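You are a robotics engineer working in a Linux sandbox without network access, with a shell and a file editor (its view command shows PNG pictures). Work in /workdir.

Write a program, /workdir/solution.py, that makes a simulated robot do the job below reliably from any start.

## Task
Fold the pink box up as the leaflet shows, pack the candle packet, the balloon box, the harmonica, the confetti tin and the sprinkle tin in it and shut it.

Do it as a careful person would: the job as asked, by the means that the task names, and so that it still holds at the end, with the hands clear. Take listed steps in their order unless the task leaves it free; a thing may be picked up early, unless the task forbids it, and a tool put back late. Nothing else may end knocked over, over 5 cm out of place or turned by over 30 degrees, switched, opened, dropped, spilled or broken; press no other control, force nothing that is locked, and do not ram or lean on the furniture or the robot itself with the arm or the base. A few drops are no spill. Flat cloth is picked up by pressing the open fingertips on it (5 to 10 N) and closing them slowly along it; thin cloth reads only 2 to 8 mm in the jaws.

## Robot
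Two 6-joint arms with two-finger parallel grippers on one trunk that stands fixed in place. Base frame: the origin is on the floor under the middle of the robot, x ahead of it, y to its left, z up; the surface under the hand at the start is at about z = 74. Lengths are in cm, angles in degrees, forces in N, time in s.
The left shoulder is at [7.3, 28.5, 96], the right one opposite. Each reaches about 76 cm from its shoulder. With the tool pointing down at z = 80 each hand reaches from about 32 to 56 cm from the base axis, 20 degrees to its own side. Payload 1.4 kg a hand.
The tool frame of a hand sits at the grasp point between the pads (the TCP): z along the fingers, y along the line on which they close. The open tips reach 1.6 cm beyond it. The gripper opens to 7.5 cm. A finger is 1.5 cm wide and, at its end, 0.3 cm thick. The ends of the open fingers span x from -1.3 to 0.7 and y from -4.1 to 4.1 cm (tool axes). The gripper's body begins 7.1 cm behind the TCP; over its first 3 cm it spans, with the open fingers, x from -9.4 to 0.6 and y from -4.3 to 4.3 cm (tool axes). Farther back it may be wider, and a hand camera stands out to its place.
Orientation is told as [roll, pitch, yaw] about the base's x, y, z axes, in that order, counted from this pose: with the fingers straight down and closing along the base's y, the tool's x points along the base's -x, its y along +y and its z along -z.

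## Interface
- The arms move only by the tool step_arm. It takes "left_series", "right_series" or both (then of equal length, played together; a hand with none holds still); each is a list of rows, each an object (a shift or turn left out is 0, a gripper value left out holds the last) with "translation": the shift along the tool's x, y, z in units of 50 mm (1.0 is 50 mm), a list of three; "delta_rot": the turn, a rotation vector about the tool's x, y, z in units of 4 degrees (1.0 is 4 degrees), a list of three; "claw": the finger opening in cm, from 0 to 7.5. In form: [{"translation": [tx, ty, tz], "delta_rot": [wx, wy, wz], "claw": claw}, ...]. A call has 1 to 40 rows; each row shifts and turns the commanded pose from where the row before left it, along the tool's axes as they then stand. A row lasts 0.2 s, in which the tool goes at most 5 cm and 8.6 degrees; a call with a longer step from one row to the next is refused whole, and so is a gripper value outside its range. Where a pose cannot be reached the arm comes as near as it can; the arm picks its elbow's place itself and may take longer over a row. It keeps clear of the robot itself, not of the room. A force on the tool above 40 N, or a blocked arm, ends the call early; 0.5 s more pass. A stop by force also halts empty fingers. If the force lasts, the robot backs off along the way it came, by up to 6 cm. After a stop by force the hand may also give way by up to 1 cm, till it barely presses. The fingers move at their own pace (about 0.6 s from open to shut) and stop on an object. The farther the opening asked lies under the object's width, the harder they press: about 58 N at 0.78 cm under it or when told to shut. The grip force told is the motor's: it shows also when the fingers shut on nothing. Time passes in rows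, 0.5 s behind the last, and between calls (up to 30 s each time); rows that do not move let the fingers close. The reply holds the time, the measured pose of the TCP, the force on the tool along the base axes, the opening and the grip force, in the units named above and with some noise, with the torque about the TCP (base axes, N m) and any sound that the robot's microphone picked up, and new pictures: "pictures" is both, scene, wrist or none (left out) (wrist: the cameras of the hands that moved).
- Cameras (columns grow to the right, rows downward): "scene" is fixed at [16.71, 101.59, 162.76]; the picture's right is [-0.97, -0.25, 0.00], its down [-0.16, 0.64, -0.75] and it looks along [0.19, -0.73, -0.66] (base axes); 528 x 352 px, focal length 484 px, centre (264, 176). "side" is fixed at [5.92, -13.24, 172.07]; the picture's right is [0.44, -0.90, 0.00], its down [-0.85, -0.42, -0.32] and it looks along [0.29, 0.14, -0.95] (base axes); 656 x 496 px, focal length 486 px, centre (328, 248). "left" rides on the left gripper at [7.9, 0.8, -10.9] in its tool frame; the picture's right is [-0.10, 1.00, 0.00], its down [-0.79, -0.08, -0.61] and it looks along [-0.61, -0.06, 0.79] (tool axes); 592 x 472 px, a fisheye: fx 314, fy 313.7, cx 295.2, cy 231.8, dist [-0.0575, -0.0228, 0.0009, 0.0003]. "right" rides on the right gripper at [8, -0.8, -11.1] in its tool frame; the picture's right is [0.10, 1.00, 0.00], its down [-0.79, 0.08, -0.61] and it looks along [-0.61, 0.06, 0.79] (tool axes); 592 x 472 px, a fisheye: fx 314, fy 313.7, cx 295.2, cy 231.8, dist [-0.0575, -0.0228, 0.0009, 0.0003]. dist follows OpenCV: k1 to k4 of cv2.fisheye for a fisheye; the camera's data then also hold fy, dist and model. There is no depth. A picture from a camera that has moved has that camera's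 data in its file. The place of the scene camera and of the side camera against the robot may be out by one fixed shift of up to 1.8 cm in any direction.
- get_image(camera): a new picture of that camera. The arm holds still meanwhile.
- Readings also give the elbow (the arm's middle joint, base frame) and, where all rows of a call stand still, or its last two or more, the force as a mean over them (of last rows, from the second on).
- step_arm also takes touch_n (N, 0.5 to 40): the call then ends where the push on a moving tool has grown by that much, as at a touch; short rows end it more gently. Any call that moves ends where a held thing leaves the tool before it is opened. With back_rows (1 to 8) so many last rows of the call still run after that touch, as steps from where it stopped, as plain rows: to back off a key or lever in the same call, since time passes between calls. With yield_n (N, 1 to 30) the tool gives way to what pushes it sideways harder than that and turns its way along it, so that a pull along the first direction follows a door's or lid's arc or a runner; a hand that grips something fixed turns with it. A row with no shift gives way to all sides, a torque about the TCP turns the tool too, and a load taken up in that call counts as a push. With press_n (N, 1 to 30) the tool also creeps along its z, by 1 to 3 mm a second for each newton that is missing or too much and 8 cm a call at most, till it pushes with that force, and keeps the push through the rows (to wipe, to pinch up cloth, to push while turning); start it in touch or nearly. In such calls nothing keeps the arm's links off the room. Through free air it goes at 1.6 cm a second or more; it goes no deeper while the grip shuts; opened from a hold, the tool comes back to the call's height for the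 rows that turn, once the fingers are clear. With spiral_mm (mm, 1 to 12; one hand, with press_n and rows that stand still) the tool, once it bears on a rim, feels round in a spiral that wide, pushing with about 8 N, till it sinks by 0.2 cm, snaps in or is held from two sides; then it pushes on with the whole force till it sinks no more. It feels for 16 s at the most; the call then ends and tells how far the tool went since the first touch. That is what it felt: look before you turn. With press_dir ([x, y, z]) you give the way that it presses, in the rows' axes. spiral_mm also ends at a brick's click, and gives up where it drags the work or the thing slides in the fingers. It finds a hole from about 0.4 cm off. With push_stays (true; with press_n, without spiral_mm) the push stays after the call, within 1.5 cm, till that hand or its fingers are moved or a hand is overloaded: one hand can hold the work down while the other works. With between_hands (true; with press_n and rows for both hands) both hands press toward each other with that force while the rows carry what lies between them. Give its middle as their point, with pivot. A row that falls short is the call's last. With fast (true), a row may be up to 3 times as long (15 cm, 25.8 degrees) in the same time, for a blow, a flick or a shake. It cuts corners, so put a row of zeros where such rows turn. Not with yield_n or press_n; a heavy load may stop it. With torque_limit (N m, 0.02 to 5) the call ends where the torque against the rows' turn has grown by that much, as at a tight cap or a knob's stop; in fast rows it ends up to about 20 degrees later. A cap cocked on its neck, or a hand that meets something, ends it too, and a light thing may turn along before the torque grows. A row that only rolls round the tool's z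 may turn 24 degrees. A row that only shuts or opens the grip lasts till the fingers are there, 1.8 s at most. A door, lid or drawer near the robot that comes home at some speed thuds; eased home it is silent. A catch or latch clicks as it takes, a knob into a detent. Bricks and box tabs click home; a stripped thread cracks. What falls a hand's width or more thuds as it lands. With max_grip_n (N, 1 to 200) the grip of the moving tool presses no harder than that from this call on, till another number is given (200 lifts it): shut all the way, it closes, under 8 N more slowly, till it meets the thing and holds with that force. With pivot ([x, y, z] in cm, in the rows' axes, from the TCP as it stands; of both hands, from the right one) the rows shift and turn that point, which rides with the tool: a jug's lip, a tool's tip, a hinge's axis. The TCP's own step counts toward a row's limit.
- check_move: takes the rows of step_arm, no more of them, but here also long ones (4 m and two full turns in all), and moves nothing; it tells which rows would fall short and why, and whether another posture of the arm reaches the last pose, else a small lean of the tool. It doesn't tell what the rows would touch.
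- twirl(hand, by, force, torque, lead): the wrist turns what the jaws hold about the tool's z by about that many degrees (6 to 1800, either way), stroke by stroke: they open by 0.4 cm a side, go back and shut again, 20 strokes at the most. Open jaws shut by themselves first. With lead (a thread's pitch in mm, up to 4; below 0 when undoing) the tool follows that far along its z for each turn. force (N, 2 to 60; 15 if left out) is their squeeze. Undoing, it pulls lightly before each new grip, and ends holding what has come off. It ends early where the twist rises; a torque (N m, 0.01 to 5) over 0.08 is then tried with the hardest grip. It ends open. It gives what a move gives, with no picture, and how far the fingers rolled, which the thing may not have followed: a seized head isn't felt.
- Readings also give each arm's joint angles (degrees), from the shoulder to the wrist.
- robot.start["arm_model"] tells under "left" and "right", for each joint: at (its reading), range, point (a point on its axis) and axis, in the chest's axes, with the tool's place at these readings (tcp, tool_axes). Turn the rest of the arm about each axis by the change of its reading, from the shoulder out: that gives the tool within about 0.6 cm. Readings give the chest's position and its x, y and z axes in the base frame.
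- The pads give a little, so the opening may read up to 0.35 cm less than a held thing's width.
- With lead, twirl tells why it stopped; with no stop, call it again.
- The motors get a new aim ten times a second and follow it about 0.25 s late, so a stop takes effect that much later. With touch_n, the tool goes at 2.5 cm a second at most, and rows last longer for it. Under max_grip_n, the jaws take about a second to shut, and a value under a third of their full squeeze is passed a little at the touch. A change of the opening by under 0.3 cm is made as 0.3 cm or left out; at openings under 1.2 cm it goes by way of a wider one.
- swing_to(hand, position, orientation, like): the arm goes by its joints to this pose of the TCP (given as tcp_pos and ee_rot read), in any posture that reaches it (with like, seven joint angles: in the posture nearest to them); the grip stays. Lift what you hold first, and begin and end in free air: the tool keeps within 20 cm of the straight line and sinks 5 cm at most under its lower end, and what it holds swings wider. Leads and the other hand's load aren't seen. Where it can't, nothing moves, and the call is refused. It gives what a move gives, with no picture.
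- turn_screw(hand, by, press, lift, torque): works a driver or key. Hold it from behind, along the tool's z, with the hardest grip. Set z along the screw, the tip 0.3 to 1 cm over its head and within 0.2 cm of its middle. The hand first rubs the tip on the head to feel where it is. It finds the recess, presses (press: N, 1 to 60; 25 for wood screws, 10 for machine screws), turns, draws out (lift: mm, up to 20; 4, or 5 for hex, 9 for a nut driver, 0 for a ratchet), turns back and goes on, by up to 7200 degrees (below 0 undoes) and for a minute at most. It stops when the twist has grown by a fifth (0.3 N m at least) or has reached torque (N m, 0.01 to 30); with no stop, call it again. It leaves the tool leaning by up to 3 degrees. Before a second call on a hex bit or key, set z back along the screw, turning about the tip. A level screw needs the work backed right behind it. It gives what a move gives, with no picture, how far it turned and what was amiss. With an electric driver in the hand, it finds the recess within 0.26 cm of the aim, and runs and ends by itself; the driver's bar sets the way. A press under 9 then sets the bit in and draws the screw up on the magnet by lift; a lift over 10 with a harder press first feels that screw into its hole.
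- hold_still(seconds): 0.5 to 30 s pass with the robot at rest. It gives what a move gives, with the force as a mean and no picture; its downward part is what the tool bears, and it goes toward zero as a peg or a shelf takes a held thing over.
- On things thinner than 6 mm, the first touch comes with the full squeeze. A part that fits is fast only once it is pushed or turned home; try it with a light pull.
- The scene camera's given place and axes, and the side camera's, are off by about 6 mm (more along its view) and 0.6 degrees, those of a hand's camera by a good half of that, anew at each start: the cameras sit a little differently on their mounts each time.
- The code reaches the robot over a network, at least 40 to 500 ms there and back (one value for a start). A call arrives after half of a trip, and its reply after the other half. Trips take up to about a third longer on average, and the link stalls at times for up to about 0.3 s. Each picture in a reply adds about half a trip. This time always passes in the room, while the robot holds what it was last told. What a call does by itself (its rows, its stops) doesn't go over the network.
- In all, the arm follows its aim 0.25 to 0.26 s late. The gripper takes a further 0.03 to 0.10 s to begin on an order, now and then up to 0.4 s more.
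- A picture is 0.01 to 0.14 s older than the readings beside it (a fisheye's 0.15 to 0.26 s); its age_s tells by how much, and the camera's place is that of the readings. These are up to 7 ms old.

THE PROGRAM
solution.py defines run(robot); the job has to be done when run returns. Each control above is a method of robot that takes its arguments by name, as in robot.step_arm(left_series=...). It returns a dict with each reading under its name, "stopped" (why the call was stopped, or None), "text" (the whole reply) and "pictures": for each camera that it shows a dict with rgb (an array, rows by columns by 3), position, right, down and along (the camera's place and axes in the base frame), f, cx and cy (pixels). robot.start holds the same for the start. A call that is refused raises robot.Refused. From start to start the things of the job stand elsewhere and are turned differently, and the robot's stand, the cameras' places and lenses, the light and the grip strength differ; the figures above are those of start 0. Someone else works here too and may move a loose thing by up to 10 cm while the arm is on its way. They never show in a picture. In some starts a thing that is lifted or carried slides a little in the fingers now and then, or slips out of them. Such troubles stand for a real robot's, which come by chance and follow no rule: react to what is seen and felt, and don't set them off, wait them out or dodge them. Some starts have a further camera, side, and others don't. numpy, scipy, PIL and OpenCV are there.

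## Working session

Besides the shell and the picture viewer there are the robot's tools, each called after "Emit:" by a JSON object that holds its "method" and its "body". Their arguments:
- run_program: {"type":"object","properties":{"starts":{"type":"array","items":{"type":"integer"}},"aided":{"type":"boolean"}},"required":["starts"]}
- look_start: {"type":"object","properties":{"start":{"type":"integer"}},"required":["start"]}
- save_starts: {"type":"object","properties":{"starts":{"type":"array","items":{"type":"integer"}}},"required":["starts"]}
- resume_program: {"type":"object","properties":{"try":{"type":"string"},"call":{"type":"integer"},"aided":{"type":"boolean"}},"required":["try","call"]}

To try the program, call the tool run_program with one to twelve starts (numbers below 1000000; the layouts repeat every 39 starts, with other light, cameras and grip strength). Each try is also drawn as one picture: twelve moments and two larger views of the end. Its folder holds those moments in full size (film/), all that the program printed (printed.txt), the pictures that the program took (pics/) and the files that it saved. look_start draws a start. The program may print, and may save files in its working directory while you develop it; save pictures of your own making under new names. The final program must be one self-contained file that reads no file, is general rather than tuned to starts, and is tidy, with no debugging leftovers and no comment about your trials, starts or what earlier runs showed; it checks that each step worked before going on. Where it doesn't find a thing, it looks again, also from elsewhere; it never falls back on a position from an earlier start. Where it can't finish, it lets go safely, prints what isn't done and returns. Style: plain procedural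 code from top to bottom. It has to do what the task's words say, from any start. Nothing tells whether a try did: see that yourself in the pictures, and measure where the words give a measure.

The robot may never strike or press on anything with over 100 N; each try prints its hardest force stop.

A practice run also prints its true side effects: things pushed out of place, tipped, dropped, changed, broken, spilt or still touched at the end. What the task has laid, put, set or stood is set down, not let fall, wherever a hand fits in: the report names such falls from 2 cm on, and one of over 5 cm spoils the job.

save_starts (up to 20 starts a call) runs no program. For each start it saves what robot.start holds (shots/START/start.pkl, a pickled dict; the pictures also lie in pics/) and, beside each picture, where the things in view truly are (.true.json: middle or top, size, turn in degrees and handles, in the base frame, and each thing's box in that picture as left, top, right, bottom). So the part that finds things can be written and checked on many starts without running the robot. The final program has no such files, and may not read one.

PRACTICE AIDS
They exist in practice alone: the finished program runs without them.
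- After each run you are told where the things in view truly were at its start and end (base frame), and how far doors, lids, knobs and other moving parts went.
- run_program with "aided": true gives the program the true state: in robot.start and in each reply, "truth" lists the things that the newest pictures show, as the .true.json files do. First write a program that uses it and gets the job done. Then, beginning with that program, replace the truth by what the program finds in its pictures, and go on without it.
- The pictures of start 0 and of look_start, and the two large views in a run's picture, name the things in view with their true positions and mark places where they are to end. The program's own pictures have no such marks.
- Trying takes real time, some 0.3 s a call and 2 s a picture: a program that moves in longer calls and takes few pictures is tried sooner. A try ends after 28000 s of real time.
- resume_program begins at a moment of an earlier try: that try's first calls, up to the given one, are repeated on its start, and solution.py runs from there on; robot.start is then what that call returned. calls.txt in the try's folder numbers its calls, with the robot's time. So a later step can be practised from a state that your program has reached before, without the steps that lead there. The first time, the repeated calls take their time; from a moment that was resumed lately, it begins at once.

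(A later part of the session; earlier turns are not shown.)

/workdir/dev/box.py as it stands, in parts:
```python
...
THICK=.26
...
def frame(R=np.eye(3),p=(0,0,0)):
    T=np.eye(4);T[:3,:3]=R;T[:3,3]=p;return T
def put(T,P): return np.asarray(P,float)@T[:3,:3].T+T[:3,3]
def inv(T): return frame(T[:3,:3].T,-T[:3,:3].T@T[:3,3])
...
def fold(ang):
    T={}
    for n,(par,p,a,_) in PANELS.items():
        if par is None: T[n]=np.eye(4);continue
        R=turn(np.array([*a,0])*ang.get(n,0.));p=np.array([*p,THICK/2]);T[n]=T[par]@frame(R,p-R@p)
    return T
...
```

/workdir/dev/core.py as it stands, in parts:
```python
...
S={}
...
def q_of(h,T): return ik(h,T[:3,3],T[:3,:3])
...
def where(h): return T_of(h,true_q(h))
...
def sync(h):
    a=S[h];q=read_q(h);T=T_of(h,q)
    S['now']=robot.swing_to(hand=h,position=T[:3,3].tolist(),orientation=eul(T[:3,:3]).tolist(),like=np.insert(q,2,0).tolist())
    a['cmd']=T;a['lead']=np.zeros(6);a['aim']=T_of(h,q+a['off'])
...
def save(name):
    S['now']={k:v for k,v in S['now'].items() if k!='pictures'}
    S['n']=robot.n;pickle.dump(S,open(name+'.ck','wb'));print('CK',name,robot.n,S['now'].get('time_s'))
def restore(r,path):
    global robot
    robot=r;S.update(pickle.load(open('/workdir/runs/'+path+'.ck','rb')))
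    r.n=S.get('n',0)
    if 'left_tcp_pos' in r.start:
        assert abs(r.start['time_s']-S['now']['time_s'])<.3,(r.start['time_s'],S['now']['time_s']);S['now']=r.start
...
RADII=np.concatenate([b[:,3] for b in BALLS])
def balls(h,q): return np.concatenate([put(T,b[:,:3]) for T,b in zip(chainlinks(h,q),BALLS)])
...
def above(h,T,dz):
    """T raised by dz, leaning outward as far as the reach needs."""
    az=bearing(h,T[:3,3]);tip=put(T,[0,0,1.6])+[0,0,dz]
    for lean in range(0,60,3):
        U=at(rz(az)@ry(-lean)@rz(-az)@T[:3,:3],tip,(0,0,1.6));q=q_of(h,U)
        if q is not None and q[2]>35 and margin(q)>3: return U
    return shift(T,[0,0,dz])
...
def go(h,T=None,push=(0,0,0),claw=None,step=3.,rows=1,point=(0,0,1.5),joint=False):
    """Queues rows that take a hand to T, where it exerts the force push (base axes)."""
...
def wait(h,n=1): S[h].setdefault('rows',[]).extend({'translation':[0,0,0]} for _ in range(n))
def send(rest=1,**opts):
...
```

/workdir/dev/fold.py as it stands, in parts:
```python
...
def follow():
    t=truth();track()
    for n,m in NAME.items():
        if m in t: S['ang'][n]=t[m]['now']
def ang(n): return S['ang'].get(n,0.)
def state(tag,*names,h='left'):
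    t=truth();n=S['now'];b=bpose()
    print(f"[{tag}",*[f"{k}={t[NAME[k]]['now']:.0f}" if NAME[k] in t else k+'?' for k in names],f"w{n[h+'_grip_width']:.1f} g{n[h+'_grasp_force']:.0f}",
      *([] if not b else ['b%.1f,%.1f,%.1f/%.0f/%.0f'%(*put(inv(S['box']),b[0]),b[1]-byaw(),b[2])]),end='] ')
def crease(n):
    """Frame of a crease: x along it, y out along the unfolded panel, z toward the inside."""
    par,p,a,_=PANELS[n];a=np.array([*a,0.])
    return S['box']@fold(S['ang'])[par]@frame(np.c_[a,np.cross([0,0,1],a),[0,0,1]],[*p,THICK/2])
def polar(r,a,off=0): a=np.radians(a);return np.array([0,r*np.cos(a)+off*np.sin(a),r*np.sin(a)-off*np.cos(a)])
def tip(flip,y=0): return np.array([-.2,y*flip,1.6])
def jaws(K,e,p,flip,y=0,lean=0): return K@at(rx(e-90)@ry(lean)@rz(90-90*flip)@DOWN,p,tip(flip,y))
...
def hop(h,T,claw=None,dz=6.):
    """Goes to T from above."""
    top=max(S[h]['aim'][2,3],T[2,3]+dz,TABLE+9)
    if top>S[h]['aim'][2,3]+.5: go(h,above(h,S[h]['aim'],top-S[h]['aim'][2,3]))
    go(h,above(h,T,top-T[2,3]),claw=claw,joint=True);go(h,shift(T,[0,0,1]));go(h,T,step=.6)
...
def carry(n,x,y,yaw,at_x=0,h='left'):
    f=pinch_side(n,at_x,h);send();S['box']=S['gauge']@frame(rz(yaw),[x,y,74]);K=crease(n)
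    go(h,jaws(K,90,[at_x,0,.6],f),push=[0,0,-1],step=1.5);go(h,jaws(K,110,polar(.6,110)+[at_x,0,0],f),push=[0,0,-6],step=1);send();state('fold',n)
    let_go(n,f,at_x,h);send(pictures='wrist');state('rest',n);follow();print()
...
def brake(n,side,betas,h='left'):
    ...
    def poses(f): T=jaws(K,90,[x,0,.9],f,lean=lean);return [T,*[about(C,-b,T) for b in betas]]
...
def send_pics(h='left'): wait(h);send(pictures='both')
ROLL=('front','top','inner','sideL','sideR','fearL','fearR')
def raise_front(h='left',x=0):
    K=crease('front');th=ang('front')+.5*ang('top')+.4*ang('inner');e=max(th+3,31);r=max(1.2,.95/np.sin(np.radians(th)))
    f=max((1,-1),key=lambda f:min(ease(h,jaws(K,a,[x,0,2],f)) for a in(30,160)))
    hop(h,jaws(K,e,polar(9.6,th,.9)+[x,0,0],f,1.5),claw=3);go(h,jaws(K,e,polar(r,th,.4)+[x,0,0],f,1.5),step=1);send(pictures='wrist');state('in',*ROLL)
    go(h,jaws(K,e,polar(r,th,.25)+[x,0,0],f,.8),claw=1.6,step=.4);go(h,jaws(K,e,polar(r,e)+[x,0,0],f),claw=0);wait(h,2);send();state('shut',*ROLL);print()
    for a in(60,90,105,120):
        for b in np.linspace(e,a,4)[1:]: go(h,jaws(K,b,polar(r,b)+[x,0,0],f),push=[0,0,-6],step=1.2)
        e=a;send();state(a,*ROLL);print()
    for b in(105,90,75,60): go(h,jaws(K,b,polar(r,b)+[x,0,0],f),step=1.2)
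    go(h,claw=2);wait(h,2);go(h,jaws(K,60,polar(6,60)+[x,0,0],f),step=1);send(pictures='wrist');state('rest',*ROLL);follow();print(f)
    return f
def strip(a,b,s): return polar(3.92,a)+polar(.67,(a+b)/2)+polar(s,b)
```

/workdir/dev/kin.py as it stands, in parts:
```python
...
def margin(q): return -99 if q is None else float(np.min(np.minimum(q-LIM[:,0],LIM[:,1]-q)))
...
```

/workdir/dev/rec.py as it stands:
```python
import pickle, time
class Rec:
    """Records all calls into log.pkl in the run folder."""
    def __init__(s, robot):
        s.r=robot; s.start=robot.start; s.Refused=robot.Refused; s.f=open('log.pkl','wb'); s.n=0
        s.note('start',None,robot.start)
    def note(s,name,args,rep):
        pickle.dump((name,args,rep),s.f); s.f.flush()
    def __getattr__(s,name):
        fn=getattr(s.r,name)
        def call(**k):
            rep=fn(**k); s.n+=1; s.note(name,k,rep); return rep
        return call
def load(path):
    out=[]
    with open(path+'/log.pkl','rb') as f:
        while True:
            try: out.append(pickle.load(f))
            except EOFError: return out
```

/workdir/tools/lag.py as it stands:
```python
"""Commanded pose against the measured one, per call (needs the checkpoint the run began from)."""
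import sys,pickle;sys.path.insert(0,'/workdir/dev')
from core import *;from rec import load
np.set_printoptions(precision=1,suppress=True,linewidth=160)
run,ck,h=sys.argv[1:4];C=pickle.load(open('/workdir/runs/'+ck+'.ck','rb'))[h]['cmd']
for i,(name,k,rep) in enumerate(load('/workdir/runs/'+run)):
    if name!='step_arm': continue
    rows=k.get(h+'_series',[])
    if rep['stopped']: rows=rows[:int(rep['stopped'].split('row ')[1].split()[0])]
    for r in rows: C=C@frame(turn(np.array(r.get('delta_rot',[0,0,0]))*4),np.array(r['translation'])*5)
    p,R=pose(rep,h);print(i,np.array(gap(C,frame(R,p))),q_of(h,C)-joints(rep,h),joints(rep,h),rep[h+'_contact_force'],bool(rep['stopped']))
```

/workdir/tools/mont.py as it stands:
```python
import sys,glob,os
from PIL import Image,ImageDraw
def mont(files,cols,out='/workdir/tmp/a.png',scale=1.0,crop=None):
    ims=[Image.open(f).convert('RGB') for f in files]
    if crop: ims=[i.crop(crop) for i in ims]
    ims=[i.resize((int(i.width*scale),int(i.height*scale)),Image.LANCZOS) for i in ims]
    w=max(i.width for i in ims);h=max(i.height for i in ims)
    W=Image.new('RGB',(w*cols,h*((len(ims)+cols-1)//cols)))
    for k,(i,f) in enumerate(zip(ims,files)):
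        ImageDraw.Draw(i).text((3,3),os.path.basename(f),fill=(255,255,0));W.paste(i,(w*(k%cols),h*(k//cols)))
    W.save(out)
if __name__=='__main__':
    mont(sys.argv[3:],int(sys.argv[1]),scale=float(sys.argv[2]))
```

```bash
cd /workdir; python - <<'E'
s=open('dev/fold.py').read()
a=s.index('def raise_front');b=s.index('def strip')
s=s[:a]+'''def raise_front(h='left',x=0):
    K=crease('front');th=ang('front')+.5*ang('top')+.4*ang('inner');e=max(th+3,31);r=max(1.2,.95/np.sin(np.radians(th)))+.3
    J=lambda e,p,y=0:jaws(K,e,p+[x,0,0],-1,y,30)
    hop(h,J(e,polar(10,th,.9),1.5),claw=3);go(h,J(e,polar(r,th,.4),1.5),step=1);send(pictures='wrist');state('in',*ROLL)
    go(h,J(e,polar(r,th,.25),.8),claw=1.6,step=.4);go(h,J(e,polar(r,e)),claw=0);wait(h,2);send();state('shut',*ROLL);print()
    for a in(60,90,105,120):
        for b in np.linspace(e,a,4)[1:]: go(h,J(b,polar(r,b)),push=[0,0,-6],step=1.2)
        e=a;send();state(a,*ROLL);print()
    for b in(105,90,75,60): go(h,J(b,polar(r,b)),step=1.2)
    go(h,claw=2);wait(h,2);go(h,J(60,polar(6,60)),step=1);send(pictures='wrist');state('rest',*ROLL);follow();print()
'''+s[b:]
open('dev/fold.py','w').write(s)
E
cat > solution.py <<'E'
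import sys; sys.path.insert(0,'/workdir/dev')
from fold import *; from rec import Rec
import core
np.set_printoptions(precision=2,suppress=True,linewidth=160,legacy='1.25')
def run(robot):
    robot=Rec(robot);restore(robot,'034_start35/brake');follow()
    h='left';sync(h)
    carry('sideL',42,28,-6)
    raise_front()
    save('front')
    K=crease('front');a=max(ang('front'),45);J=lambda e,p,y=0:jaws(K,e,p,-1,y,30)
    go(h,J(a,strip(a,a,1.6)),step=1);go(h,claw=0);wait(h,2);send();state('pinch',*ROLL);print()
    for a,b in((75,75),(88,100),(88,120),(88,140),(88,160)):
        go(h,J(b,strip(a,b,1.6)),push=[0,0,-6],step=1);send();state(b,*ROLL);print()
    send_pics();save('roll1')
E
python tools/dry.py | grep -E '!!|Error|line|^-?1 '
```

```text
(no output)
```

Emit:
{"method": "resume_program", "body": {"try": "034_start35", "call": 157, "aided": true}}

```text
start 35: the program ran to its end; ended at 413 s after 18 calls; force stops 0; side effects: bd box inner is still touched; picture: runs/035_start35/film.png
truly, at the start (base frame, cm): pink box middle [40.7, 4.7, 74.1], turned 14.0 degrees; candle packet middle [32.0, -19.2, 74.8], turned -130.0 degrees; pink box inside top [40.6, 4.9, 74.3], turned 14.0 degrees; balloon box middle [42.7, -21.8, 74.9], turned 4.0 degrees; harmonica middle [38.5, -31.6, 74.8], turned -1.0 degrees; confetti tin middle [59.4, -16.5, 74.8], turned 159.0 degrees; sprinkle tin middle [50.8, -19.1, 74.9], turned -72.0 degrees; pink box left side middle [29.4, 1.9, 74.1], turned to 0.0 degrees (shut 90.0, open 0.0); pink box left back ear middle [27.4, 10.2, 74.1], turned to 0.0 degrees (shut 90.0, open 0.0); pink box left front ear middle [31.6, -6.6, 74.1], turned to 0.0 degrees (shut 90.0, open 0.0); pink box back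 wall middle [38.6, 13.1, 74.1], turned to -0.0 degrees (shut 90.0, open 0.0); pink box front wall middle [42.8, -3.7, 74.1], turned to -0.0 degrees (shut 90.0, open 0.0); pink box left lid wing middle [26.2, 18.6, 74.1], turned to 0.0 degrees (shut 90.0, open 0.0); pink box wall top middle [43.3, -5.9, 74.1], turned to -0.0 degrees (shut 90.0, open 0.0); pink box inner wall middle [43.9, -8.1, 74.1], turned to 0.0 degrees (shut 90.0, open 0.0); pink box lid middle [36.6, 20.9, 74.1], turned to -0.0 degrees (shut 90.0, open 0.0)
truly, at the end (base frame, cm): pink box middle [43.7, 33.8, 74.2], turned -6.0 degrees; candle packet middle [32.0, -19.2, 74.8], turned -130.0 degrees; pink box inside top [43.7, 33.9, 74.3], turned -6.0 degrees; balloon box middle [42.7, -21.8, 74.9], turned 4.0 degrees; harmonica middle [38.5, -31.6, 74.8], turned -1.0 degrees; confetti tin middle [59.4, -16.5, 74.8], turned 159.0 degrees; sprinkle tin middle [50.8, -19.1, 74.9], turned -72.0 degrees; pink box inner wall middle [42.8, 24.9, 77.1], turned to 114.8 degrees (shut 90.0, open 0.0); pink box front wall middle [42.9, 25.4, 75.0], turned to 26.0 degrees (shut 90.0, open 0.0); pink box wall top middle [42.7, 23.4, 76.1], turned to 14.4 degrees (shut 90.0, open 0.0); pink box left front ear middle [34.1, 28.1, 77.2], turned to 84.1 degrees (shut 90.0, open 0.0); pink box right front ear middle [52.1, 26.3, 77.2], turned to 84.1 degrees (shut 90.0, open 0.0); pink box left side middle [32.9, 34.8, 75.7], turned to 51.6 degrees (shut 90.0, open 0.0); pink box right side middle [54.6, 32.7, 75.6], turned to 49.0 degrees (shut 90.0, open 0.0); pink box back wall middle [44.6, 42.3, 74.2], turned to -0.0 degrees (shut 90.0, open 0.0); pink box left back ear middle [35.2, 41.9, 76.9], turned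 to 65.8 degrees (shut 90.0, open 0.0)
truly, parts that move: pink box left side turns from 90 (shut) to 0 (open) degrees: 0 at the start, 0 to 94.8 on the way, 51.6 at the end; pink box left back ear turns from 90 (shut) to 0 (open) degrees: 0 at the start, 0 to 66.4 on the way, 65.8 at the end; pink box left front ear turns from 90 (shut) to 0 (open) degrees: 0 at the start, 0 to 84.1 on the way, 84.1 at the end; pink box back wall turns from 90 (shut) to 0 (open) degrees: -0 at the start, -5.5 to 0.9 on the way, -0 at the end; pink box front wall turns from 90 (shut) to 0 (open) degrees: -0 at the start, -3.6 to 65.8 on the way, 26 at the end; pink box left lid wing turns from 90 (shut) to 0 (open) degrees: 0 at the start, 0 to 0.1 on the way, 0.1 at the end; pink box wall top turns from 90 (shut) to 0 (open) degrees: -0 at the start, -0 to 17 on the way, 14.4 at the end; pink box inner wall turns from 90 (shut) to 0 (open) degrees: 0 at the start, 0 to 114.8 on the way, 114.8 at the end
[fold sideL=95 w0.4 g53 b4.7,0.8,0.5/2/0] [rest sideL=56 w5.0 g0 b1.8,0.6,0.2/1/0] 
[in front=10 top=1 inner=1 sideL=56 sideR=50 fearL=58 fearR=50 w3.0 g0 b0.1,1.2,0.2/1/0] [shut front=20 top=4 inner=4 sideL=56 sideR=50 fearL=58 fearR=50 w0.2 g53 b-0.1,1.7,0.4/1/1] 
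[60 front=36 top=12 inner=13 sideL=56 sideR=50 fearL=58 fearR=50 w0.2 g52 b-0.2,1.5,0.2/1/0] 
[90 front=48 top=16 inner=25 sideL=54 sideR=50 fearL=60 fearR=58 w0.2 g53 b-0.2,3.0,0.3/-0/1] 
[105 front=47 top=17 inner=40 sideL=54 sideR=50 fearL=60 fearR=58 w0.2 g53 b-0.0,4.1,0.2/-1/0] 
[120 front=37 top=17 inner=66 sideL=54 sideR=50 fearL=60 fearR=61 w0.2 g53 b-0.1,5.5,0.2/-1/0] 
[rest front=20 top=5 inner=32 sideL=54 sideR=50 fearL=60 fearR=51 w2.0 g0 b-0.2,2.7,0.2/1/0] 
CK front 168 400.6
[pinch front=15 top=2 inner=25 sideL=54 sideR=50 fearL=60 fearR=51 w0.2 g53 b0.1,2.3,0.7/1/2] 
[75 front=22 top=8 inner=45 sideL=54 sideR=50 fearL=60 fearR=51 w0.2 g53 b-1.1,3.5,0.6/-0/3] 
[100 front=27 top=13 inner=60 sideL=54 sideR=50 fearL=60 fearR=51 w0.2 g53 b-1.0,4.0,0.5/-0/2] 
[120 front=27 top=14 inner=77 sideL=54 sideR=50 fearL=60 fearR=58 w0.2 g53 b-0.9,4.0,0.5/-0/2] 
[140 front=29 top=14 inner=93 sideL=54 sideR=50 fearL=75 fearR=75 w0.2 g52 b-0.0,4.1,0.2/1/0] 
[160 front=26 top=14 inner=115 sideL=52 sideR=49 fearL=84 fearR=84 w0.2 g53 b0.1,4.1,0.2/1/0] 
CK roll1 175 413.1
```

```bash
cd /workdir
python - <<'E'
s=open('dev/fold.py').read()
s=s.replace("step=1.5);go(h,jaws(K,110,polar(.6,110)+[at_x,0,0],f),push=[0,0,-6],step=1);send();state('fold',n)","step=1.5)")
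open('dev/fold.py','w').write(s)
E
cat > solution.py <<'E'
import sys; sys.path.insert(0,'/workdir/dev')
from fold import *; from rec import Rec
import core
np.set_printoptions(precision=2,suppress=True,linewidth=160,legacy='1.25')
def run(robot):
    robot=Rec(robot);restore(robot,'032_start35/ear');follow()
    h='left';sync(h)
    carry('sideL',41,28,-6)
    brake('front','sideL',(40,75))
    if hasattr(core,'DRY'): S['ang']['front']=25
    save('brake')
    raise_front()
    if hasattr(core,'DRY'): S['ang']['front']=50
    save('front')
    K=crease('front');a=max(ang('front'),45);J=lambda e,p,y=0:jaws(K,e,p,-1,y,30)
    go(h,J(a,strip(a,a,1.6)),step=1);go(h,claw=0);wait(h,2);send();state('pinch',*ROLL);print()
    for a,b in((75,75),(88,100),(88,120),(88,140),(88,160)):
        go(h,J(b,strip(a,b,1.6)),push=[0,0,-6],step=1);send();state(b,*ROLL);print()
    send_pics();save('roll1')
E
python tools/dry.py | grep -E '!!|Error|line|^-?1 '
```

```text
-1 [12, 23, 21]
```

Emit:
{"method": "resume_program", "body": {"try": "032_start35", "call": 149, "aided": true}}

```text
start 35: the program ran to its end; ended at 411 s after 22 calls; force stops 0; side effects: none; picture: runs/036_start35/film.png
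truly, at the start (base frame, cm): pink box middle [40.7, 4.7, 74.1], turned 14.0 degrees; candle packet middle [32.0, -19.2, 74.8], turned -130.0 degrees; pink box inside top [40.6, 4.9, 74.3], turned 14.0 degrees; balloon box middle [42.7, -21.8, 74.9], turned 4.0 degrees; harmonica middle [38.5, -31.6, 74.8], turned -1.0 degrees; confetti tin middle [59.4, -16.5, 74.8], turned 159.0 degrees; sprinkle tin middle [50.8, -19.1, 74.9], turned -72.0 degrees; pink box left side middle [29.4, 1.9, 74.1], turned to 0.0 degrees (shut 90.0, open 0.0); pink box left back ear middle [27.4, 10.2, 74.1], turned to 0.0 degrees (shut 90.0, open 0.0); pink box left front ear middle [31.6, -6.6, 74.1], turned to 0.0 degrees (shut 90.0, open 0.0); pink box back wall middle [38.6, 13.1, 74.1], turned to -0.0 degrees (shut 90.0, open 0.0); pink box front wall middle [42.8, -3.7, 74.1], turned to -0.0 degrees (shut 90.0, open 0.0); pink box left lid wing middle [26.2, 18.6, 74.1], turned to 0.0 degrees (shut 90.0, open 0.0); pink box wall top middle [43.3, -5.9, 74.1], turned to -0.0 degrees (shut 90.0, open 0.0); pink box inner wall middle [43.9, -8.1, 74.1], turned to 0.0 degrees (shut 90.0, open 0.0); pink box lid middle [36.6, 20.9, 74.1], turned to -0.0 degrees (shut 90.0, open 0.0)
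truly, at the end (base frame, cm): pink box middle [42.2, 28.0, 74.2], turned -2.0 degrees; candle packet middle [32.0, -19.2, 74.8], turned -130.0 degrees; pink box inside top [42.2, 28.2, 74.3], turned -2.0 degrees; balloon box middle [42.7, -21.8, 74.9], turned 4.0 degrees; harmonica middle [38.5, -31.6, 74.8], turned -1.0 degrees; confetti tin middle [59.4, -16.5, 74.8], turned 159.0 degrees; sprinkle tin middle [50.8, -19.1, 74.9], turned -72.0 degrees; pink box front wall middle [41.9, 19.4, 74.3], turned to 4.9 degrees (shut 90.0, open 0.0); pink box wall top middle [41.8, 17.1, 74.5], turned to 1.3 degrees (shut 90.0, open 0.0); pink box left front ear middle [33.0, 20.8, 76.9], turned to 60.2 degrees (shut 90.0, open 0.0); pink box left side middle [31.4, 28.3, 75.8], turned to 56.4 degrees (shut 90.0, open 0.0); pink box inner wall middle [41.8, 14.9, 74.8], turned to 1.3 degrees (shut 90.0, open 0.0); pink box right front ear middle [51.1, 19.9, 76.8], turned to 50.3 degrees (shut 90.0, open 0.0); pink box back wall middle [42.4, 36.6, 74.2], turned to -0.0 degrees (shut 90.0, open 0.0); pink box right side middle [52.9, 27.7, 75.8], turned to 55.9 degrees (shut 90.0, open 0.0); pink box left back ear middle [33.4, 35.5, 76.9], turned to 66.3 degrees (shut 90.0, open 0.0)
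truly, parts that move: pink box left side turns from 90 (shut) to 0 (open) degrees: 0 at the start, 0 to 89.1 on the way, 56.4 at the end; pink box left back ear turns from 90 (shut) to 0 (open) degrees: 0 at the start, 0 to 66.4 on the way, 66.3 at the end; pink box left front ear turns from 90 (shut) to 0 (open) degrees: 0 at the start, 0 to 63.2 on the way, 60.2 at the end; pink box back wall turns from 90 (shut) to 0 (open) degrees: -0 at the start, -0.6 to -0 on the way, -0 at the end; pink box front wall turns from 90 (shut) to 0 (open) degrees: -0 at the start, -0 to 17.7 on the way, 4.9 at the end; pink box left lid wing turns from 90 (shut) to 0 (open) degrees: 0 at the start, 0 to 0.1 on the way, 0.1 at the end; pink box wall top turns from 90 (shut) to 0 (open) degrees: -0 at the start, -0 to 14.1 on the way, 1.3 at the end; pink box inner wall turns from 90 (shut) to 0 (open) degrees: 0 at the start, 0 to 7.3 on the way, 1.3 at the end
[rest sideL=56 w5.0 g0 b0.2,1.1,0.1/6/0] 
-1 [18, 26, 25]
[pinch sideL=89 front=0 w0.2 g53 b0.4,0.4,0.2/1/0] [40 sideL=87 front=2 top=1 inner=1 w0.2 g53 b0.0,-1.7,1.4/1/6] [75 sideL=84 front=18 top=14 inner=7 w0.3 g54 b1.0,-4.1,5.8/3/39] [rest sideL=56 front=5 top=1 inner=1 w5.0 g0 b1.4,-0.1,0.2/-0/0] 
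CK brake 157 375.9
[in front=5 top=1 inner=1 sideL=56 sideR=56 fearL=60 fearR=50 w3.0 g0 b0.2,0.5,0.2/1/0] [shut front=5 top=1 inner=1 sideL=56 sideR=56 fearL=60 fearR=50 w0.0 g37 b0.2,0.5,0.2/1/0] 
[60 front=5 top=1 inner=1 sideL=56 sideR=56 fearL=60 fearR=50 w0.0 g38 b0.2,0.5,0.2/1/0] 
[90 front=5 top=1 inner=1 sideL=56 sideR=56 fearL=60 fearR=50 w0.0 g37 b0.2,0.5,0.2/1/0] 
[105 front=5 top=1 inner=1 sideL=56 sideR=56 fearL=60 fearR=50 w0.0 g37 b0.2,0.5,0.2/1/0] 
[120 front=5 top=1 inner=1 sideL=56 sideR=56 fearL=60 fearR=50 w0.0 g38 b0.2,0.5,0.2/1/0] 
[rest front=5 top=1 inner=1 sideL=56 sideR=56 fearL=60 fearR=50 w2.0 g0 b0.2,0.5,0.2/1/0] 
CK front 164 398.1
[pinch front=5 top=1 inner=1 sideL=56 sideR=56 fearL=60 fearR=50 w0.0 g41 b0.2,0.5,0.2/1/0] 
[75 front=5 top=1 inner=1 sideL=56 sideR=56 fearL=60 fearR=50 w0.0 g41 b0.2,0.5,0.2/1/0] 
[100 front=5 top=1 inner=1 sideL=56 sideR=56 fearL=60 fearR=50 w0.0 g40 b0.2,0.5,0.2/1/0] 
[120 front=5 top=1 inner=1 sideL=56 sideR=56 fearL=60 fearR=50 w0.0 g41 b0.2,0.5,0.2/1/0] 
[140 front=5 top=1 inner=1 sideL=56 sideR=56 fearL=60 fearR=50 w0.0 g41 b0.2,0.5,0.2/1/0] 
[160 front=5 top=1 inner=1 sideL=56 sideR=56 fearL=60 fearR=50 w0.0 g40 b0.2,0.5,0.2/1/0] 
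CK roll1 171 410.5
```

```bash
cd /workdir
cat > solution.py <<'E'
import sys; sys.path.insert(0,'/workdir/dev')
from fold import *; from rec import Rec
import core
np.set_printoptions(precision=2,suppress=True,linewidth=160,legacy='1.25')
def run(robot):
    robot=Rec(robot);restore(robot,'034_start35/brake');follow()
    h='left';sync(h)
    raise_front()
    if hasattr(core,'DRY'): S['ang']['front']=50
    save('front')
    K=crease('front');a=max(ang('front'),45);J=lambda e,p,y=0:jaws(K,e,p,-1,y,30)
    go(h,J(a,strip(a,a,1.6)),step=1);go(h,claw=0);wait(h,2);send();state('pinch',*ROLL);print()
    for a,b in((75,75),(88,100),(88,120),(88,140),(88,160)):
        go(h,J(b,strip(a,b,1.6)),push=[0,0,-6],step=1);send();state(b,*ROLL);print()
    send_pics();save('roll1')
E
python tools/dry.py | grep -E '!!|Error|line|^-?1 '
```

```text
(no output)
```

Emit:
{"method": "resume_program", "body": {"try": "034_start35", "call": 157, "aided": true}}

```text
start 35: the program ran to its end; ended at 406 s after 16 calls; force stops 0; side effects: bd box inner is still touched; picture: runs/037_start35/film.png
truly, at the start (base frame, cm): pink box middle [40.7, 4.7, 74.1], turned 14.0 degrees; candle packet middle [32.0, -19.2, 74.8], turned -130.0 degrees; pink box inside top [40.6, 4.9, 74.3], turned 14.0 degrees; balloon box middle [42.7, -21.8, 74.9], turned 4.0 degrees; harmonica middle [38.5, -31.6, 74.8], turned -1.0 degrees; confetti tin middle [59.4, -16.5, 74.8], turned 159.0 degrees; sprinkle tin middle [50.8, -19.1, 74.9], turned -72.0 degrees; pink box left side middle [29.4, 1.9, 74.1], turned to 0.0 degrees (shut 90.0, open 0.0); pink box left back ear middle [27.4, 10.2, 74.1], turned to 0.0 degrees (shut 90.0, open 0.0); pink box left front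 ear middle [31.6, -6.6, 74.1], turned to 0.0 degrees (shut 90.0, open 0.0); pink box back wall middle [38.6, 13.1, 74.1], turned to -0.0 degrees (shut 90.0, open 0.0); pink box front wall middle [42.8, -3.7, 74.1], turned to -0.0 degrees (shut 90.0, open 0.0); pink box left lid wing middle [26.2, 18.6, 74.1], turned to 0.0 degrees (shut 90.0, open 0.0); pink box wall top middle [43.3, -5.9, 74.1], turned to -0.0 degrees (shut 90.0, open 0.0); pink box inner wall middle [43.9, -8.1, 74.1], turned to 0.0 degrees (shut 90.0, open 0.0); pink box lid middle [36.6, 20.9, 74.1], turned to -0.0 degrees (shut 90.0, open 0.0)
truly, at the end (base frame, cm): pink box middle [39.8, 28.4, 74.1], turned 8.0 degrees; candle packet middle [32.0, -19.2, 74.8], turned -130.0 degrees; pink box inside top [39.8, 28.6, 74.3], turned 8.0 degrees; balloon box middle [42.7, -21.8, 74.9], turned 4.0 degrees; harmonica middle [38.5, -31.6, 74.8], turned -1.0 degrees; confetti tin middle [59.4, -16.5, 74.8], turned 159.0 degrees; sprinkle tin middle [50.8, -19.1, 74.9], turned -72.0 degrees; pink box inner wall middle [40.4, 24.4, 79.3], turned to 46.3 degrees (shut 90.0, open 0.0); pink box wall top middle [40.7, 22.5, 78.3], turned to 14.9 degrees (shut 90.0, open 0.0); pink box front wall middle [40.7, 22.1, 76.1], turned to 98.5 degrees (shut 90.0, open 0.0); pink box left front ear middle [31.5, 22.0, 77.0], turned to 117.6 degrees (shut 90.0, open 0.0); pink box right front ear middle [49.6, 24.6, 77.0], turned to 117.6 degrees (shut 90.0, open 0.0); pink box left side middle [29.1, 26.9, 75.7], turned to 52.2 degrees (shut 90.0, open 0.0); pink box back wall middle [38.6, 37.0, 74.1], turned to -0.0 degrees (shut 90.0, open 0.0); pink box right side middle [50.6, 30.0, 75.7], turned to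 52.3 degrees (shut 90.0, open 0.0); pink box left back ear middle [29.7, 34.2, 76.9], turned to 66.3 degrees (shut 90.0, open 0.0)
truly, parts that move: pink box left side turns from 90 (shut) to 0 (open) degrees: 0 at the start, 0 to 56.4 on the way, 52.2 at the end; pink box left back ear turns from 90 (shut) to 0 (open) degrees: 0 at the start, 0 to 66.4 on the way, 66.3 at the end; pink box left front ear turns from 90 (shut) to 0 (open) degrees: 0 at the start, 0 to 145.2 on the way, 117.6 at the end; pink box back wall turns from 90 (shut) to 0 (open) degrees: -0 at the start, -0.3 to -0 on the way, -0 at the end; pink box front wall turns from 90 (shut) to 0 (open) degrees: -0 at the start, -0 to 118.2 on the way, 98.5 at the end; pink box left lid wing turns from 90 (shut) to 0 (open) degrees: 0 at the start, 0 to 0.1 on the way, 0.1 at the end; pink box wall top turns from 90 (shut) to 0 (open) degrees: -0 at the start, -0 to 15.2 on the way, 14.9 at the end; pink box inner wall turns from 90 (shut) to 0 (open) degrees: 0 at the start, 0 to 46.3 on the way, 46.3 at the end
[in front=24 top=1 inner=1 sideL=56 sideR=50 fearL=60 fearR=51 w2.9 g0 b0.3,0.4,0.2/1/0] [shut front=30 top=1 inner=1 sideL=56 sideR=50 fearL=60 fearR=51 w0.2 g53 b0.2,0.6,0.2/1/0] 
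[60 front=58 top=1 inner=1 sideL=52 sideR=49 fearL=67 fearR=66 w0.3 g52 b0.2,0.6,0.2/1/0] 
[90 front=88 top=1 inner=1 sideL=52 sideR=49 fearL=88 fearR=88 w0.3 g53 b0.2,0.6,0.1/1/0] 
[105 front=103 top=1 inner=1 sideL=51 sideR=49 fearL=112 fearR=111 w0.3 g53 b0.2,0.6,0.2/1/0] 
[120 front=118 top=1 inner=1 sideL=43 sideR=42 fearL=145 fearR=143 w0.3 g53 b0.3,0.6,0.1/1/0] 
[rest front=59 top=1 inner=1 sideL=44 sideR=44 fearL=74 fearR=73 w2.0 g0 b0.4,0.4,0.2/1/0] 
CK front 166 394.6
[pinch front=58 top=1 inner=1 sideL=44 sideR=44 fearL=74 fearR=73 w0.2 g53 b0.3,0.4,0.2/1/0] 
[75 front=66 top=5 inner=5 sideL=44 sideR=44 fearL=74 fearR=73 w0.2 g53 b0.3,0.4,0.2/1/0] 
[100 front=86 top=7 inner=7 sideL=44 sideR=44 fearL=88 fearR=88 w0.2 g53 b0.3,0.4,0.2/1/0] 
[120 front=90 top=15 inner=15 sideL=44 sideR=44 fearL=97 fearR=97 w0.2 g53 b0.4,0.5,0.2/1/0] 
[140 front=90 top=15 inner=34 sideL=46 sideR=46 fearL=104 fearR=104 w0.2 g53 b0.4,0.4,0.2/1/0] 
[160 front=98 top=15 inner=46 sideL=52 sideR=52 fearL=118 fearR=118 w0.2 g53 b0.6,-0.3,0.1/1/0] 
CK roll1 173 405.7
```

```bash
cd /workdir
cat > solution.py <<'E'
import sys; sys.path.insert(0,'/workdir/dev')
from fold import *; from rec import Rec
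import core
np.set_printoptions(precision=2,suppress=True,linewidth=160,legacy='1.25')
def run(robot):
    robot=Rec(robot);restore(robot,'037_start35/roll1');follow()
    h='left';K=crease('front');f=-1
    def P(tag,e,p,w,side,N=10,lean=0):
        go(h,jaws(K,e,p,f,side*w/2,lean),push=[0,0,-N],point=tip(f,side*w/2),claw=w,step=.6);send();state(tag,*ROLL);print(S['now'].get('sound',''),[v for k,v in S['now'].items() if 'sound' in k or 'heard' in k])
    on=lambda b,s:strip(90,b,s)+polar(.13,b-90)
    P('a',150,on(175,1.6),3.2,1,8,25)
    P('b',120,on(185,1.6),3.2,1,10,15)
    P('c',80,on(190,1.6),3.2,1,12)
    P('d',80,on(190,1.6),1.3,1,12)
    P('e',115,on(192,2.7),1.3,-1,12)
    P('f',110,on(195,2.7),5.5,-1,12);send_pics()
    P('g',90,on(215,2.7),4.2,-1,12)
    P('h',90,on(235,2.7),2.6,-1,12)
    P('i',90,on(255,2.7),1.6,-1,12)
    go(h,jaws(K,90,[0,-.33,1.2],f),push=[0,0,-12],claw=0);send(rest=4,pictures='both');state('shut',*ROLL);print(S['now']['text'][-300:])
    save('roll2')
    go(h,claw=4,step=.9,rows=3);send();state('open',*ROLL)
E
python tools/dry.py | grep -E '!!|Error|line|^-?1 '
```

```text
(no output)
```

Emit:
{"method": "resume_program", "body": {"try": "037_start35", "call": 173, "aided": true}}

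```text
start 35: the program ran to its end; ended at 425 s after 12 calls; force stops 0; side effects: bd box front is still touched; picture: runs/038_start35/film.png
truly, at the start (base frame, cm): pink box middle [40.7, 4.7, 74.1], turned 14.0 degrees; candle packet middle [32.0, -19.2, 74.8], turned -130.0 degrees; pink box inside top [40.6, 4.9, 74.3], turned 14.0 degrees; balloon box middle [42.7, -21.8, 74.9], turned 4.0 degrees; harmonica middle [38.5, -31.6, 74.8], turned -1.0 degrees; confetti tin middle [59.4, -16.5, 74.8], turned 159.0 degrees; sprinkle tin middle [50.8, -19.1, 74.9], turned -72.0 degrees; pink box left side middle [29.4, 1.9, 74.1], turned to 0.0 degrees (shut 90.0, open 0.0); pink box left back ear middle [27.4, 10.2, 74.1], turned to 0.0 degrees (shut 90.0, open 0.0); pink box left front ear middle [31.6, -6.6, 74.1], turned to 0.0 degrees (shut 90.0, open 0.0); pink box back wall middle [38.6, 13.1, 74.1], turned to -0.0 degrees (shut 90.0, open 0.0); pink box front wall middle [42.8, -3.7, 74.1], turned to -0.0 degrees (shut 90.0, open 0.0); pink box left lid wing middle [26.2, 18.6, 74.1], turned to 0.0 degrees (shut 90.0, open 0.0); pink box wall top middle [43.3, -5.9, 74.1], turned to -0.0 degrees (shut 90.0, open 0.0); pink box inner wall middle [43.9, -8.1, 74.1], turned to 0.0 degrees (shut 90.0, open 0.0); pink box lid middle [36.6, 20.9, 74.1], turned to -0.0 degrees (shut 90.0, open 0.0)
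truly, at the end (base frame, cm): pink box middle [38.8, 32.1, 74.2], turned 8.0 degrees; candle packet middle [32.0, -19.2, 74.8], turned -130.0 degrees; pink box inside top [38.8, 32.3, 74.3], turned 8.0 degrees; balloon box middle [42.7, -21.8, 74.9], turned 4.0 degrees; harmonica middle [38.5, -31.6, 74.8], turned -1.0 degrees; confetti tin middle [59.4, -16.5, 74.8], turned 159.0 degrees; sprinkle tin middle [50.8, -19.1, 74.9], turned -72.0 degrees; pink box wall top middle [40.2, 22.6, 77.2], turned to 16.4 degrees (shut 90.0, open 0.0); pink box inner wall middle [40.3, 22.3, 79.4], turned to 22.4 degrees (shut 90.0, open 0.0); pink box front wall middle [40.0, 24.2, 75.5], turned to 44.9 degrees (shut 90.0, open 0.0); pink box left front ear middle [30.9, 23.9, 77.1], turned to 73.8 degrees (shut 90.0, open 0.0); pink box right front ear middle [48.8, 26.5, 77.1], turned to 72.9 degrees (shut 90.0, open 0.0); pink box left side middle [28.1, 30.6, 75.7], turned to 51.8 degrees (shut 90.0, open 0.0); pink box right side middle [49.6, 33.7, 75.7], turned to 52.0 degrees (shut 90.0, open 0.0); pink box back wall middle [37.6, 40.7, 74.2], turned to -0.3 degrees (shut 90.0, open 0.0); pink box left back ear middle [28.7, 38.0, 77.0], turned to 66.1 degrees (shut 90.0, open 0.0)
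truly, parts that move: pink box left side turns from 90 (shut) to 0 (open) degrees: 0 at the start, 0 to 56.4 on the way, 51.8 at the end; pink box left back ear turns from 90 (shut) to 0 (open) degrees: 0 at the start, 0 to 66.4 on the way, 66.1 at the end; pink box left front ear turns from 90 (shut) to 0 (open) degrees: 0 at the start, 0 to 145.2 on the way, 73.8 at the end; pink box back wall turns from 90 (shut) to 0 (open) degrees: -0 at the start, -0.4 to -0 on the way, -0.3 at the end; pink box front wall turns from 90 (shut) to 0 (open) degrees: -0 at the start, -0 to 118.2 on the way, 44.9 at the end; pink box left lid wing turns from 90 (shut) to 0 (open) degrees: 0 at the start, 0 to 0.1 on the way, 0.1 at the end; pink box wall top turns from 90 (shut) to 0 (open) degrees: -0 at the start, -0 to 38 on the way, 16.4 at the end; pink box inner wall turns from 90 (shut) to 0 (open) degrees: 0 at the start, 0 to 46.3 on the way, 22.4 at the end
[a front=103 top=11 inner=36 sideL=53 sideR=53 fearL=119 fearR=119 w3.3 g2 b0.4,0.3,0.1/1/0]  []
[b front=105 top=8 inner=25 sideL=52 sideR=53 fearL=118 fearR=118 w3.3 g2 b0.4,0.3,0.1/1/0]  []
[c front=59 top=4 inner=22 sideL=52 sideR=52 fearL=74 fearR=73 w3.2 g0 b-0.2,6.6,0.2/-1/0]  []
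[d front=49 top=4 inner=22 sideL=52 sideR=52 fearL=74 fearR=73 w1.2 g0 b-0.3,5.4,0.2/-0/0]  []
[e front=74 top=8 inner=26 sideL=52 sideR=52 fearL=78 fearR=78 w1.3 g4 b-0.3,5.4,0.2/-0/0]  []
[f front=57 top=4 inner=22 sideL=52 sideR=52 fearL=74 fearR=73 w5.5 g0 b-0.3,5.6,0.2/-0/0]  []
[g front=33 top=4 inner=22 sideL=52 sideR=52 fearL=74 fearR=73 w4.2 g0 b-0.3,5.1,0.2/-0/0]  []
[h front=32 top=11 inner=36 sideL=52 sideR=52 fearL=74 fearR=73 w2.7 g2 b-0.3,4.7,0.2/1/0]  []
[i front=34 top=16 inner=35 sideL=52 sideR=52 fearL=74 fearR=73 w1.9 g20 b-0.3,4.6,0.2/1/0]  []
[shut front=46 top=38 inner=13 sideL=52 sideR=52 fearL=74 fearR=73 w0.8 g50 b-0.3,4.6,0.2/1/0] les: [-15.4, 4.1, 0.0, 103.1, 69.6, 89.3, -17.8]
right_elbow: [9.68, -31.01, 122.29]
left joints allow a turn about the tool's z of: [150.0, -90.0]
chest position: [-0.03, -0.01, 95.99]
chest axes: [[1.0, 0.0, 0.0003], [0.0, 1.0, 0.0001], [-0.0003, -0.0001, 1.0]]
stops so far: 3, the hardest at 40 N
CK roll2 184 423.6
[open front=45 top=16 inner=22 sideL=52 sideR=52 fearL=74 fearR=73 w4.0 g0 b-0.2,4.2,0.2/1/0]
```

```bash
cd /workdir
cat runs/028_start35/printed.txt; python tools/lag.py 028_start35 027_start35/up left | tail -12; python - <<'E'
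import sys;sys.path.insert(0,'dev')
from rec import load
for n,k,r in load('runs/028_start35')[1:]:
    t={x['name'][9:]:x for x in r.get('truth',[])}
    print(n[:4],r['left_moment'],r['left_contact_force'],{k:v['now'] for k,v in t.items() if 'now' in v and abs(v['now'])>.25})
E
```

```text
[pinch th90.6 w0.22 g53.2 b[0.1 0.2] t0][held th90.8 w0.22 g52.5 b[0.2 0.2] t0][rest th51.7 w4.96 g0.1 b[1.1 0.4] t0]
[moved th88.2 w0.26 g27.3 b[ 1.  -0.2] t0][110 th107.7 w0.26 g27.6 b[ 1.1 -0. ] t0][rest th54.7 w4.99 g0.2 b[ 1.1 -0.1] t0]
[130 th111.6 w0.32 g53.2 b[ 3.3 -0.6] t2][rest th58.1 w4.96 g0.1 b[ 1.6 -0.4] t0]
[145 th119.4 w0.99 g53.0 b[ 3.1 -0.5] t1][rest th64.2 w4.99 g0.0 b[ 1.2 -0.4] t0]
Traceback (most recent call last):
  File "solution.py", line 19, in run
    W(th,0,N=6,step=1);send();r(th);W(90,0,N=3,step=1) if 0 else None;drop(th);track()
    ~^^^^^^^^^^^^^^^^^
  File "solution.py", line 10, in W
    go(h,bx(tool(-90,0,90-th),np.array([-9.65,0,.15])+u*up+n*off,(-.2,0,1.6)),push=[0,0,-N],claw=w,**k)
    ~~^^^^^^^^^^^^^^^^^^^^^^^^^^^^^^^^^^^^^^^^^^^^^^^^^^^^^^^^^^^^^^^^^^^^^^^^^^^^^^^^^^^^^^^^^^^^^^^^^
  File "/workdir/dev/core.py", line 172, in go
    if margin(qb)<0: raise RuntimeError(f'{h} cannot reach {np.round(T[:3,3],1)} {qb}')
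                     ^^^^^^^^^^^^^^^^^^^^^^^^^^^^^^^^^^^^^^^^^^^^^^^^^^^^^^^^^^^^^^^^^^
RuntimeError: left cannot reach [39.3  7.1 75.1] None
1 [0.9 0.8] [-0.5  1.4 -0.2 -0.4 -0.  -0.5] [ 47.4  47.1  90.1  43.2  89.2 -22.7] [-1.7, -0.4, 2.9] False
3 [0.9 1.3] [ 0.2 -1.2 -0.3  0.1  0.1  0.5] [ 50.   40.   89.7  50.6  90.5 -20.2] [-0.1, 0.7, -0.2] False
4 [1.  0.9] [-0.7  1.7 -0.5 -0.4 -0.3 -0.6] [ 46.9  47.5  89.   43.9  89.5 -22.2] [-2.5, 1.4, 2.1] False
5 [0.4 1.4] [-0.2  0.5 -0.1 -0.1 -0.3  1.1] [38.9 52.2 80.1 48.2 91.   7.5] [-2.3, 1.7, 0.6] False
6 [1.7 1. ] [-0.3  2.1  0.4 -1.4  0.3 -0.7] [30.8 53.6 79.9 48.  71.4 -0.7] [-3.8, 1.0, 6.4] False
7 [1.  1.2] [ 0.2 -1.1 -0.3  0.4  0.3  0.6] [41.8 47.5 76.2 56.3 90.3 10.6] [-0.5, 0.6, -0.9] False
8 [3.4 7.5] [-0.9  4.8  1.4 -3.3 -7.  -3.1] [23.6 59.  71.2 56.5 61.2 -9.6] [-5.7, -0.5, 13.5] False
9 [0.8 0.9] [ 0.3 -0.6 -0.7  0.6  0.4  0.6] [41.1 47.2 76.7 56.  90.2  9.9] [0.2, 0.8, 0.2] False
10 [3.6 5.3] [-0.7  4.3  2.1 -4.3 -4.8 -3.6] [ 18.5  72.7  53.2  73.9  47.1 -23.2] [-1.8, -1.1, 12.8] False
11 [0.7 0.9] [ 0.2 -0.9  0.1  0.2  0.3  0.3] [40.1 47.4 75.9 56.5 90.3  8.1] [0.6, -1.3, -0.6] False
step [0.06, -0.08, 0.03] [-1.7, -0.4, 2.9] {'left side': 90.6}
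hold [-0.05, -0.12, -0.02] [-2.3, -1.0, 3.8] {'left side': 90.8}
step [-0.03, -0.01, -0.01] [-0.1, 0.7, -0.2] {'left side': 51.7}
step [-0.17, -0.14, 0.02] [-2.5, 1.4, 2.1] {'left side': 90.1}
step [0.11, -0.02, -0.08] [-2.3, 1.7, 0.6] {'left side': 88.2}
step [-0.06, -0.27, 0.06] [-3.8, 1.0, 6.4] {'left side': 107.7}
step [-0.02, 0.04, -0.02] [-0.5, 0.6, -0.9] {'left side': 54.7}
step [1.6, -2.1, 0.5] [-5.7, -0.5, 13.5] {'left side': 111.6, 'back wall': 0.7, 'front wall': 0.6}
step [-0.03, 0.01, -0.01] [0.2, 0.8, 0.2] {'left side': 58.1, 'front wall': 0.6}
step [1.78, -1.48, 0.28] [-1.8, -1.1, 12.8] {'left side': 119.4, 'front wall': 0.8}
step [0.01, 0.04, -0.04] [0.6, -1.3, -0.6] {'left side': 64.2, 'front wall': 0.8}
```

```bash
cd /workdir; ls runs/038_start35/pics runs/037_start35/pics; python tools/mont.py 3 1 $(ls runs/037_start35/pics/*.png | tail -2) runs/038_start35/film/11*.png
```

```text
runs/037_start35/pics:
205_left.json
205_left.png
208_left.json
208_left.png
215_left.json
215_left.png
222_left.json
222_left.png
222_scene.json
222_scene.png

runs/038_start35/pics:
223_left.json
223_left.png
223_scene.json
223_scene.png
230_left.json
230_left.png
230_scene.json
230_scene.png
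234_left.json
234_left.png
234_scene.json
234_scene.png
```

View /workdir/tmp/a.png

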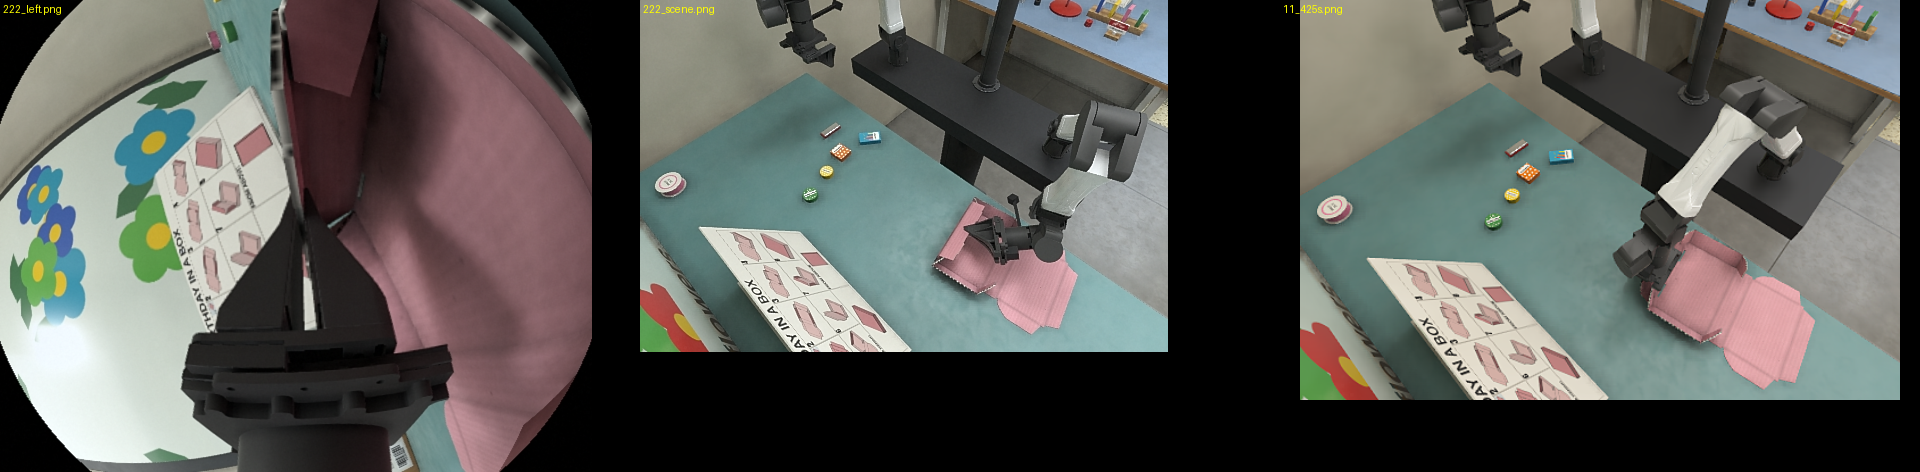

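```bash
cd /workdir
cat >> dev/fold.py <<'E'
def pick(h,poses,leans=(0,15,30,-15,-30)):
    """The flip and lean at which a hand reaches all poses best."""
    def room(T):
        q=q_of(h,T)
        if q is None: return -99
        b=balls(h,q);return min(margin(q),q[2]-25,6*((b[7:,0]-RADII[7:]).min()-17),10*((b[:-2,2]-RADII[:-2]).min()-74.3))
    best=max((min(15,*[room(T) for T in poses(f,l)])-abs(l)/10,f,l) for f in(1,-1) for l in leans)
    if best[0]<3: print('!! room',h,best)
    return best[1:]
def anchor(x,y,N=15,h='left',e=130):
    K=S['box']@frame(rz(180),[x,y,THICK]);P=lambda f,l:[jaws(K,e,[0,0,.15],f,0,l)];f,l=pick(h,P)
    hop(h,P(f,l)[0],claw=0);go(h,push=[0,0,-N],step=.5,rows=3)
def lift_off(h,dz=8): go(h,step=1,rows=2);go(h,above(h,S[h]['aim'],dz))
E
cat > solution.py <<'E'
import sys; sys.path.insert(0,'/workdir/dev')
from fold import *; from rec import Rec
import core
np.set_printoptions(precision=2,suppress=True,linewidth=160,legacy='1.25')
def run(robot):
    robot=Rec(robot);restore(robot,'032_start35/ear');follow()
    sync('left');sync('right')
    carry('sideL',39,16,0)
    if hasattr(core,'DRY'): S['ang']['front']=0
    save('mid')
    anchor(0,2,18);send();h='right';K=crease('front')
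    f,l=pick(h,lambda f,l:[jaws(K,86,[0,8.8,0],f,3.75,l),jaws(K,100,polar(8.2,20),f,3.75,l),jaws(K,80,polar(7.8,95),f,3.75,l)]);print(f,l)
    def P(tag,e,p,F,a=0,**k):
        go(h,jaws(K,e,p,f,3.75,l),push=K[:3,:3]@(-polar(F[0],a)+polar(F[1],a+90)),point=tip(f,3.75),step=.5,**k)
        if tag: send();state(tag,*ROLL,h=h);print(put(inv(K)@where(h),tip(f,3.75)),K[:3,:3].T@S['now'][h+'_contact_force'])
    hop(h,jaws(K,86,[0,9,-.13],f,3.75,l),claw=7.5);P('down',86,[0,9,-.13],(0,-8),rows=2)
    P('',86,[0,8.3,-.13],(2,-8));P('push',86,[0,8.3,-.13],(9,-6),rows=3)
    for a,e in((4,89),(10,94),(20,98),(30,98),(45,92),(60,85),(80,80),(100,80)):
        P(str(a),e,polar(8.3,a)-[0,0,.15+a/200],(7 if a<40 else 2,1.8),a)
    save('lift')
E
python tools/dry.py | grep -E '!!|Error|line|^-?1 '
```

```text
-1 15
```

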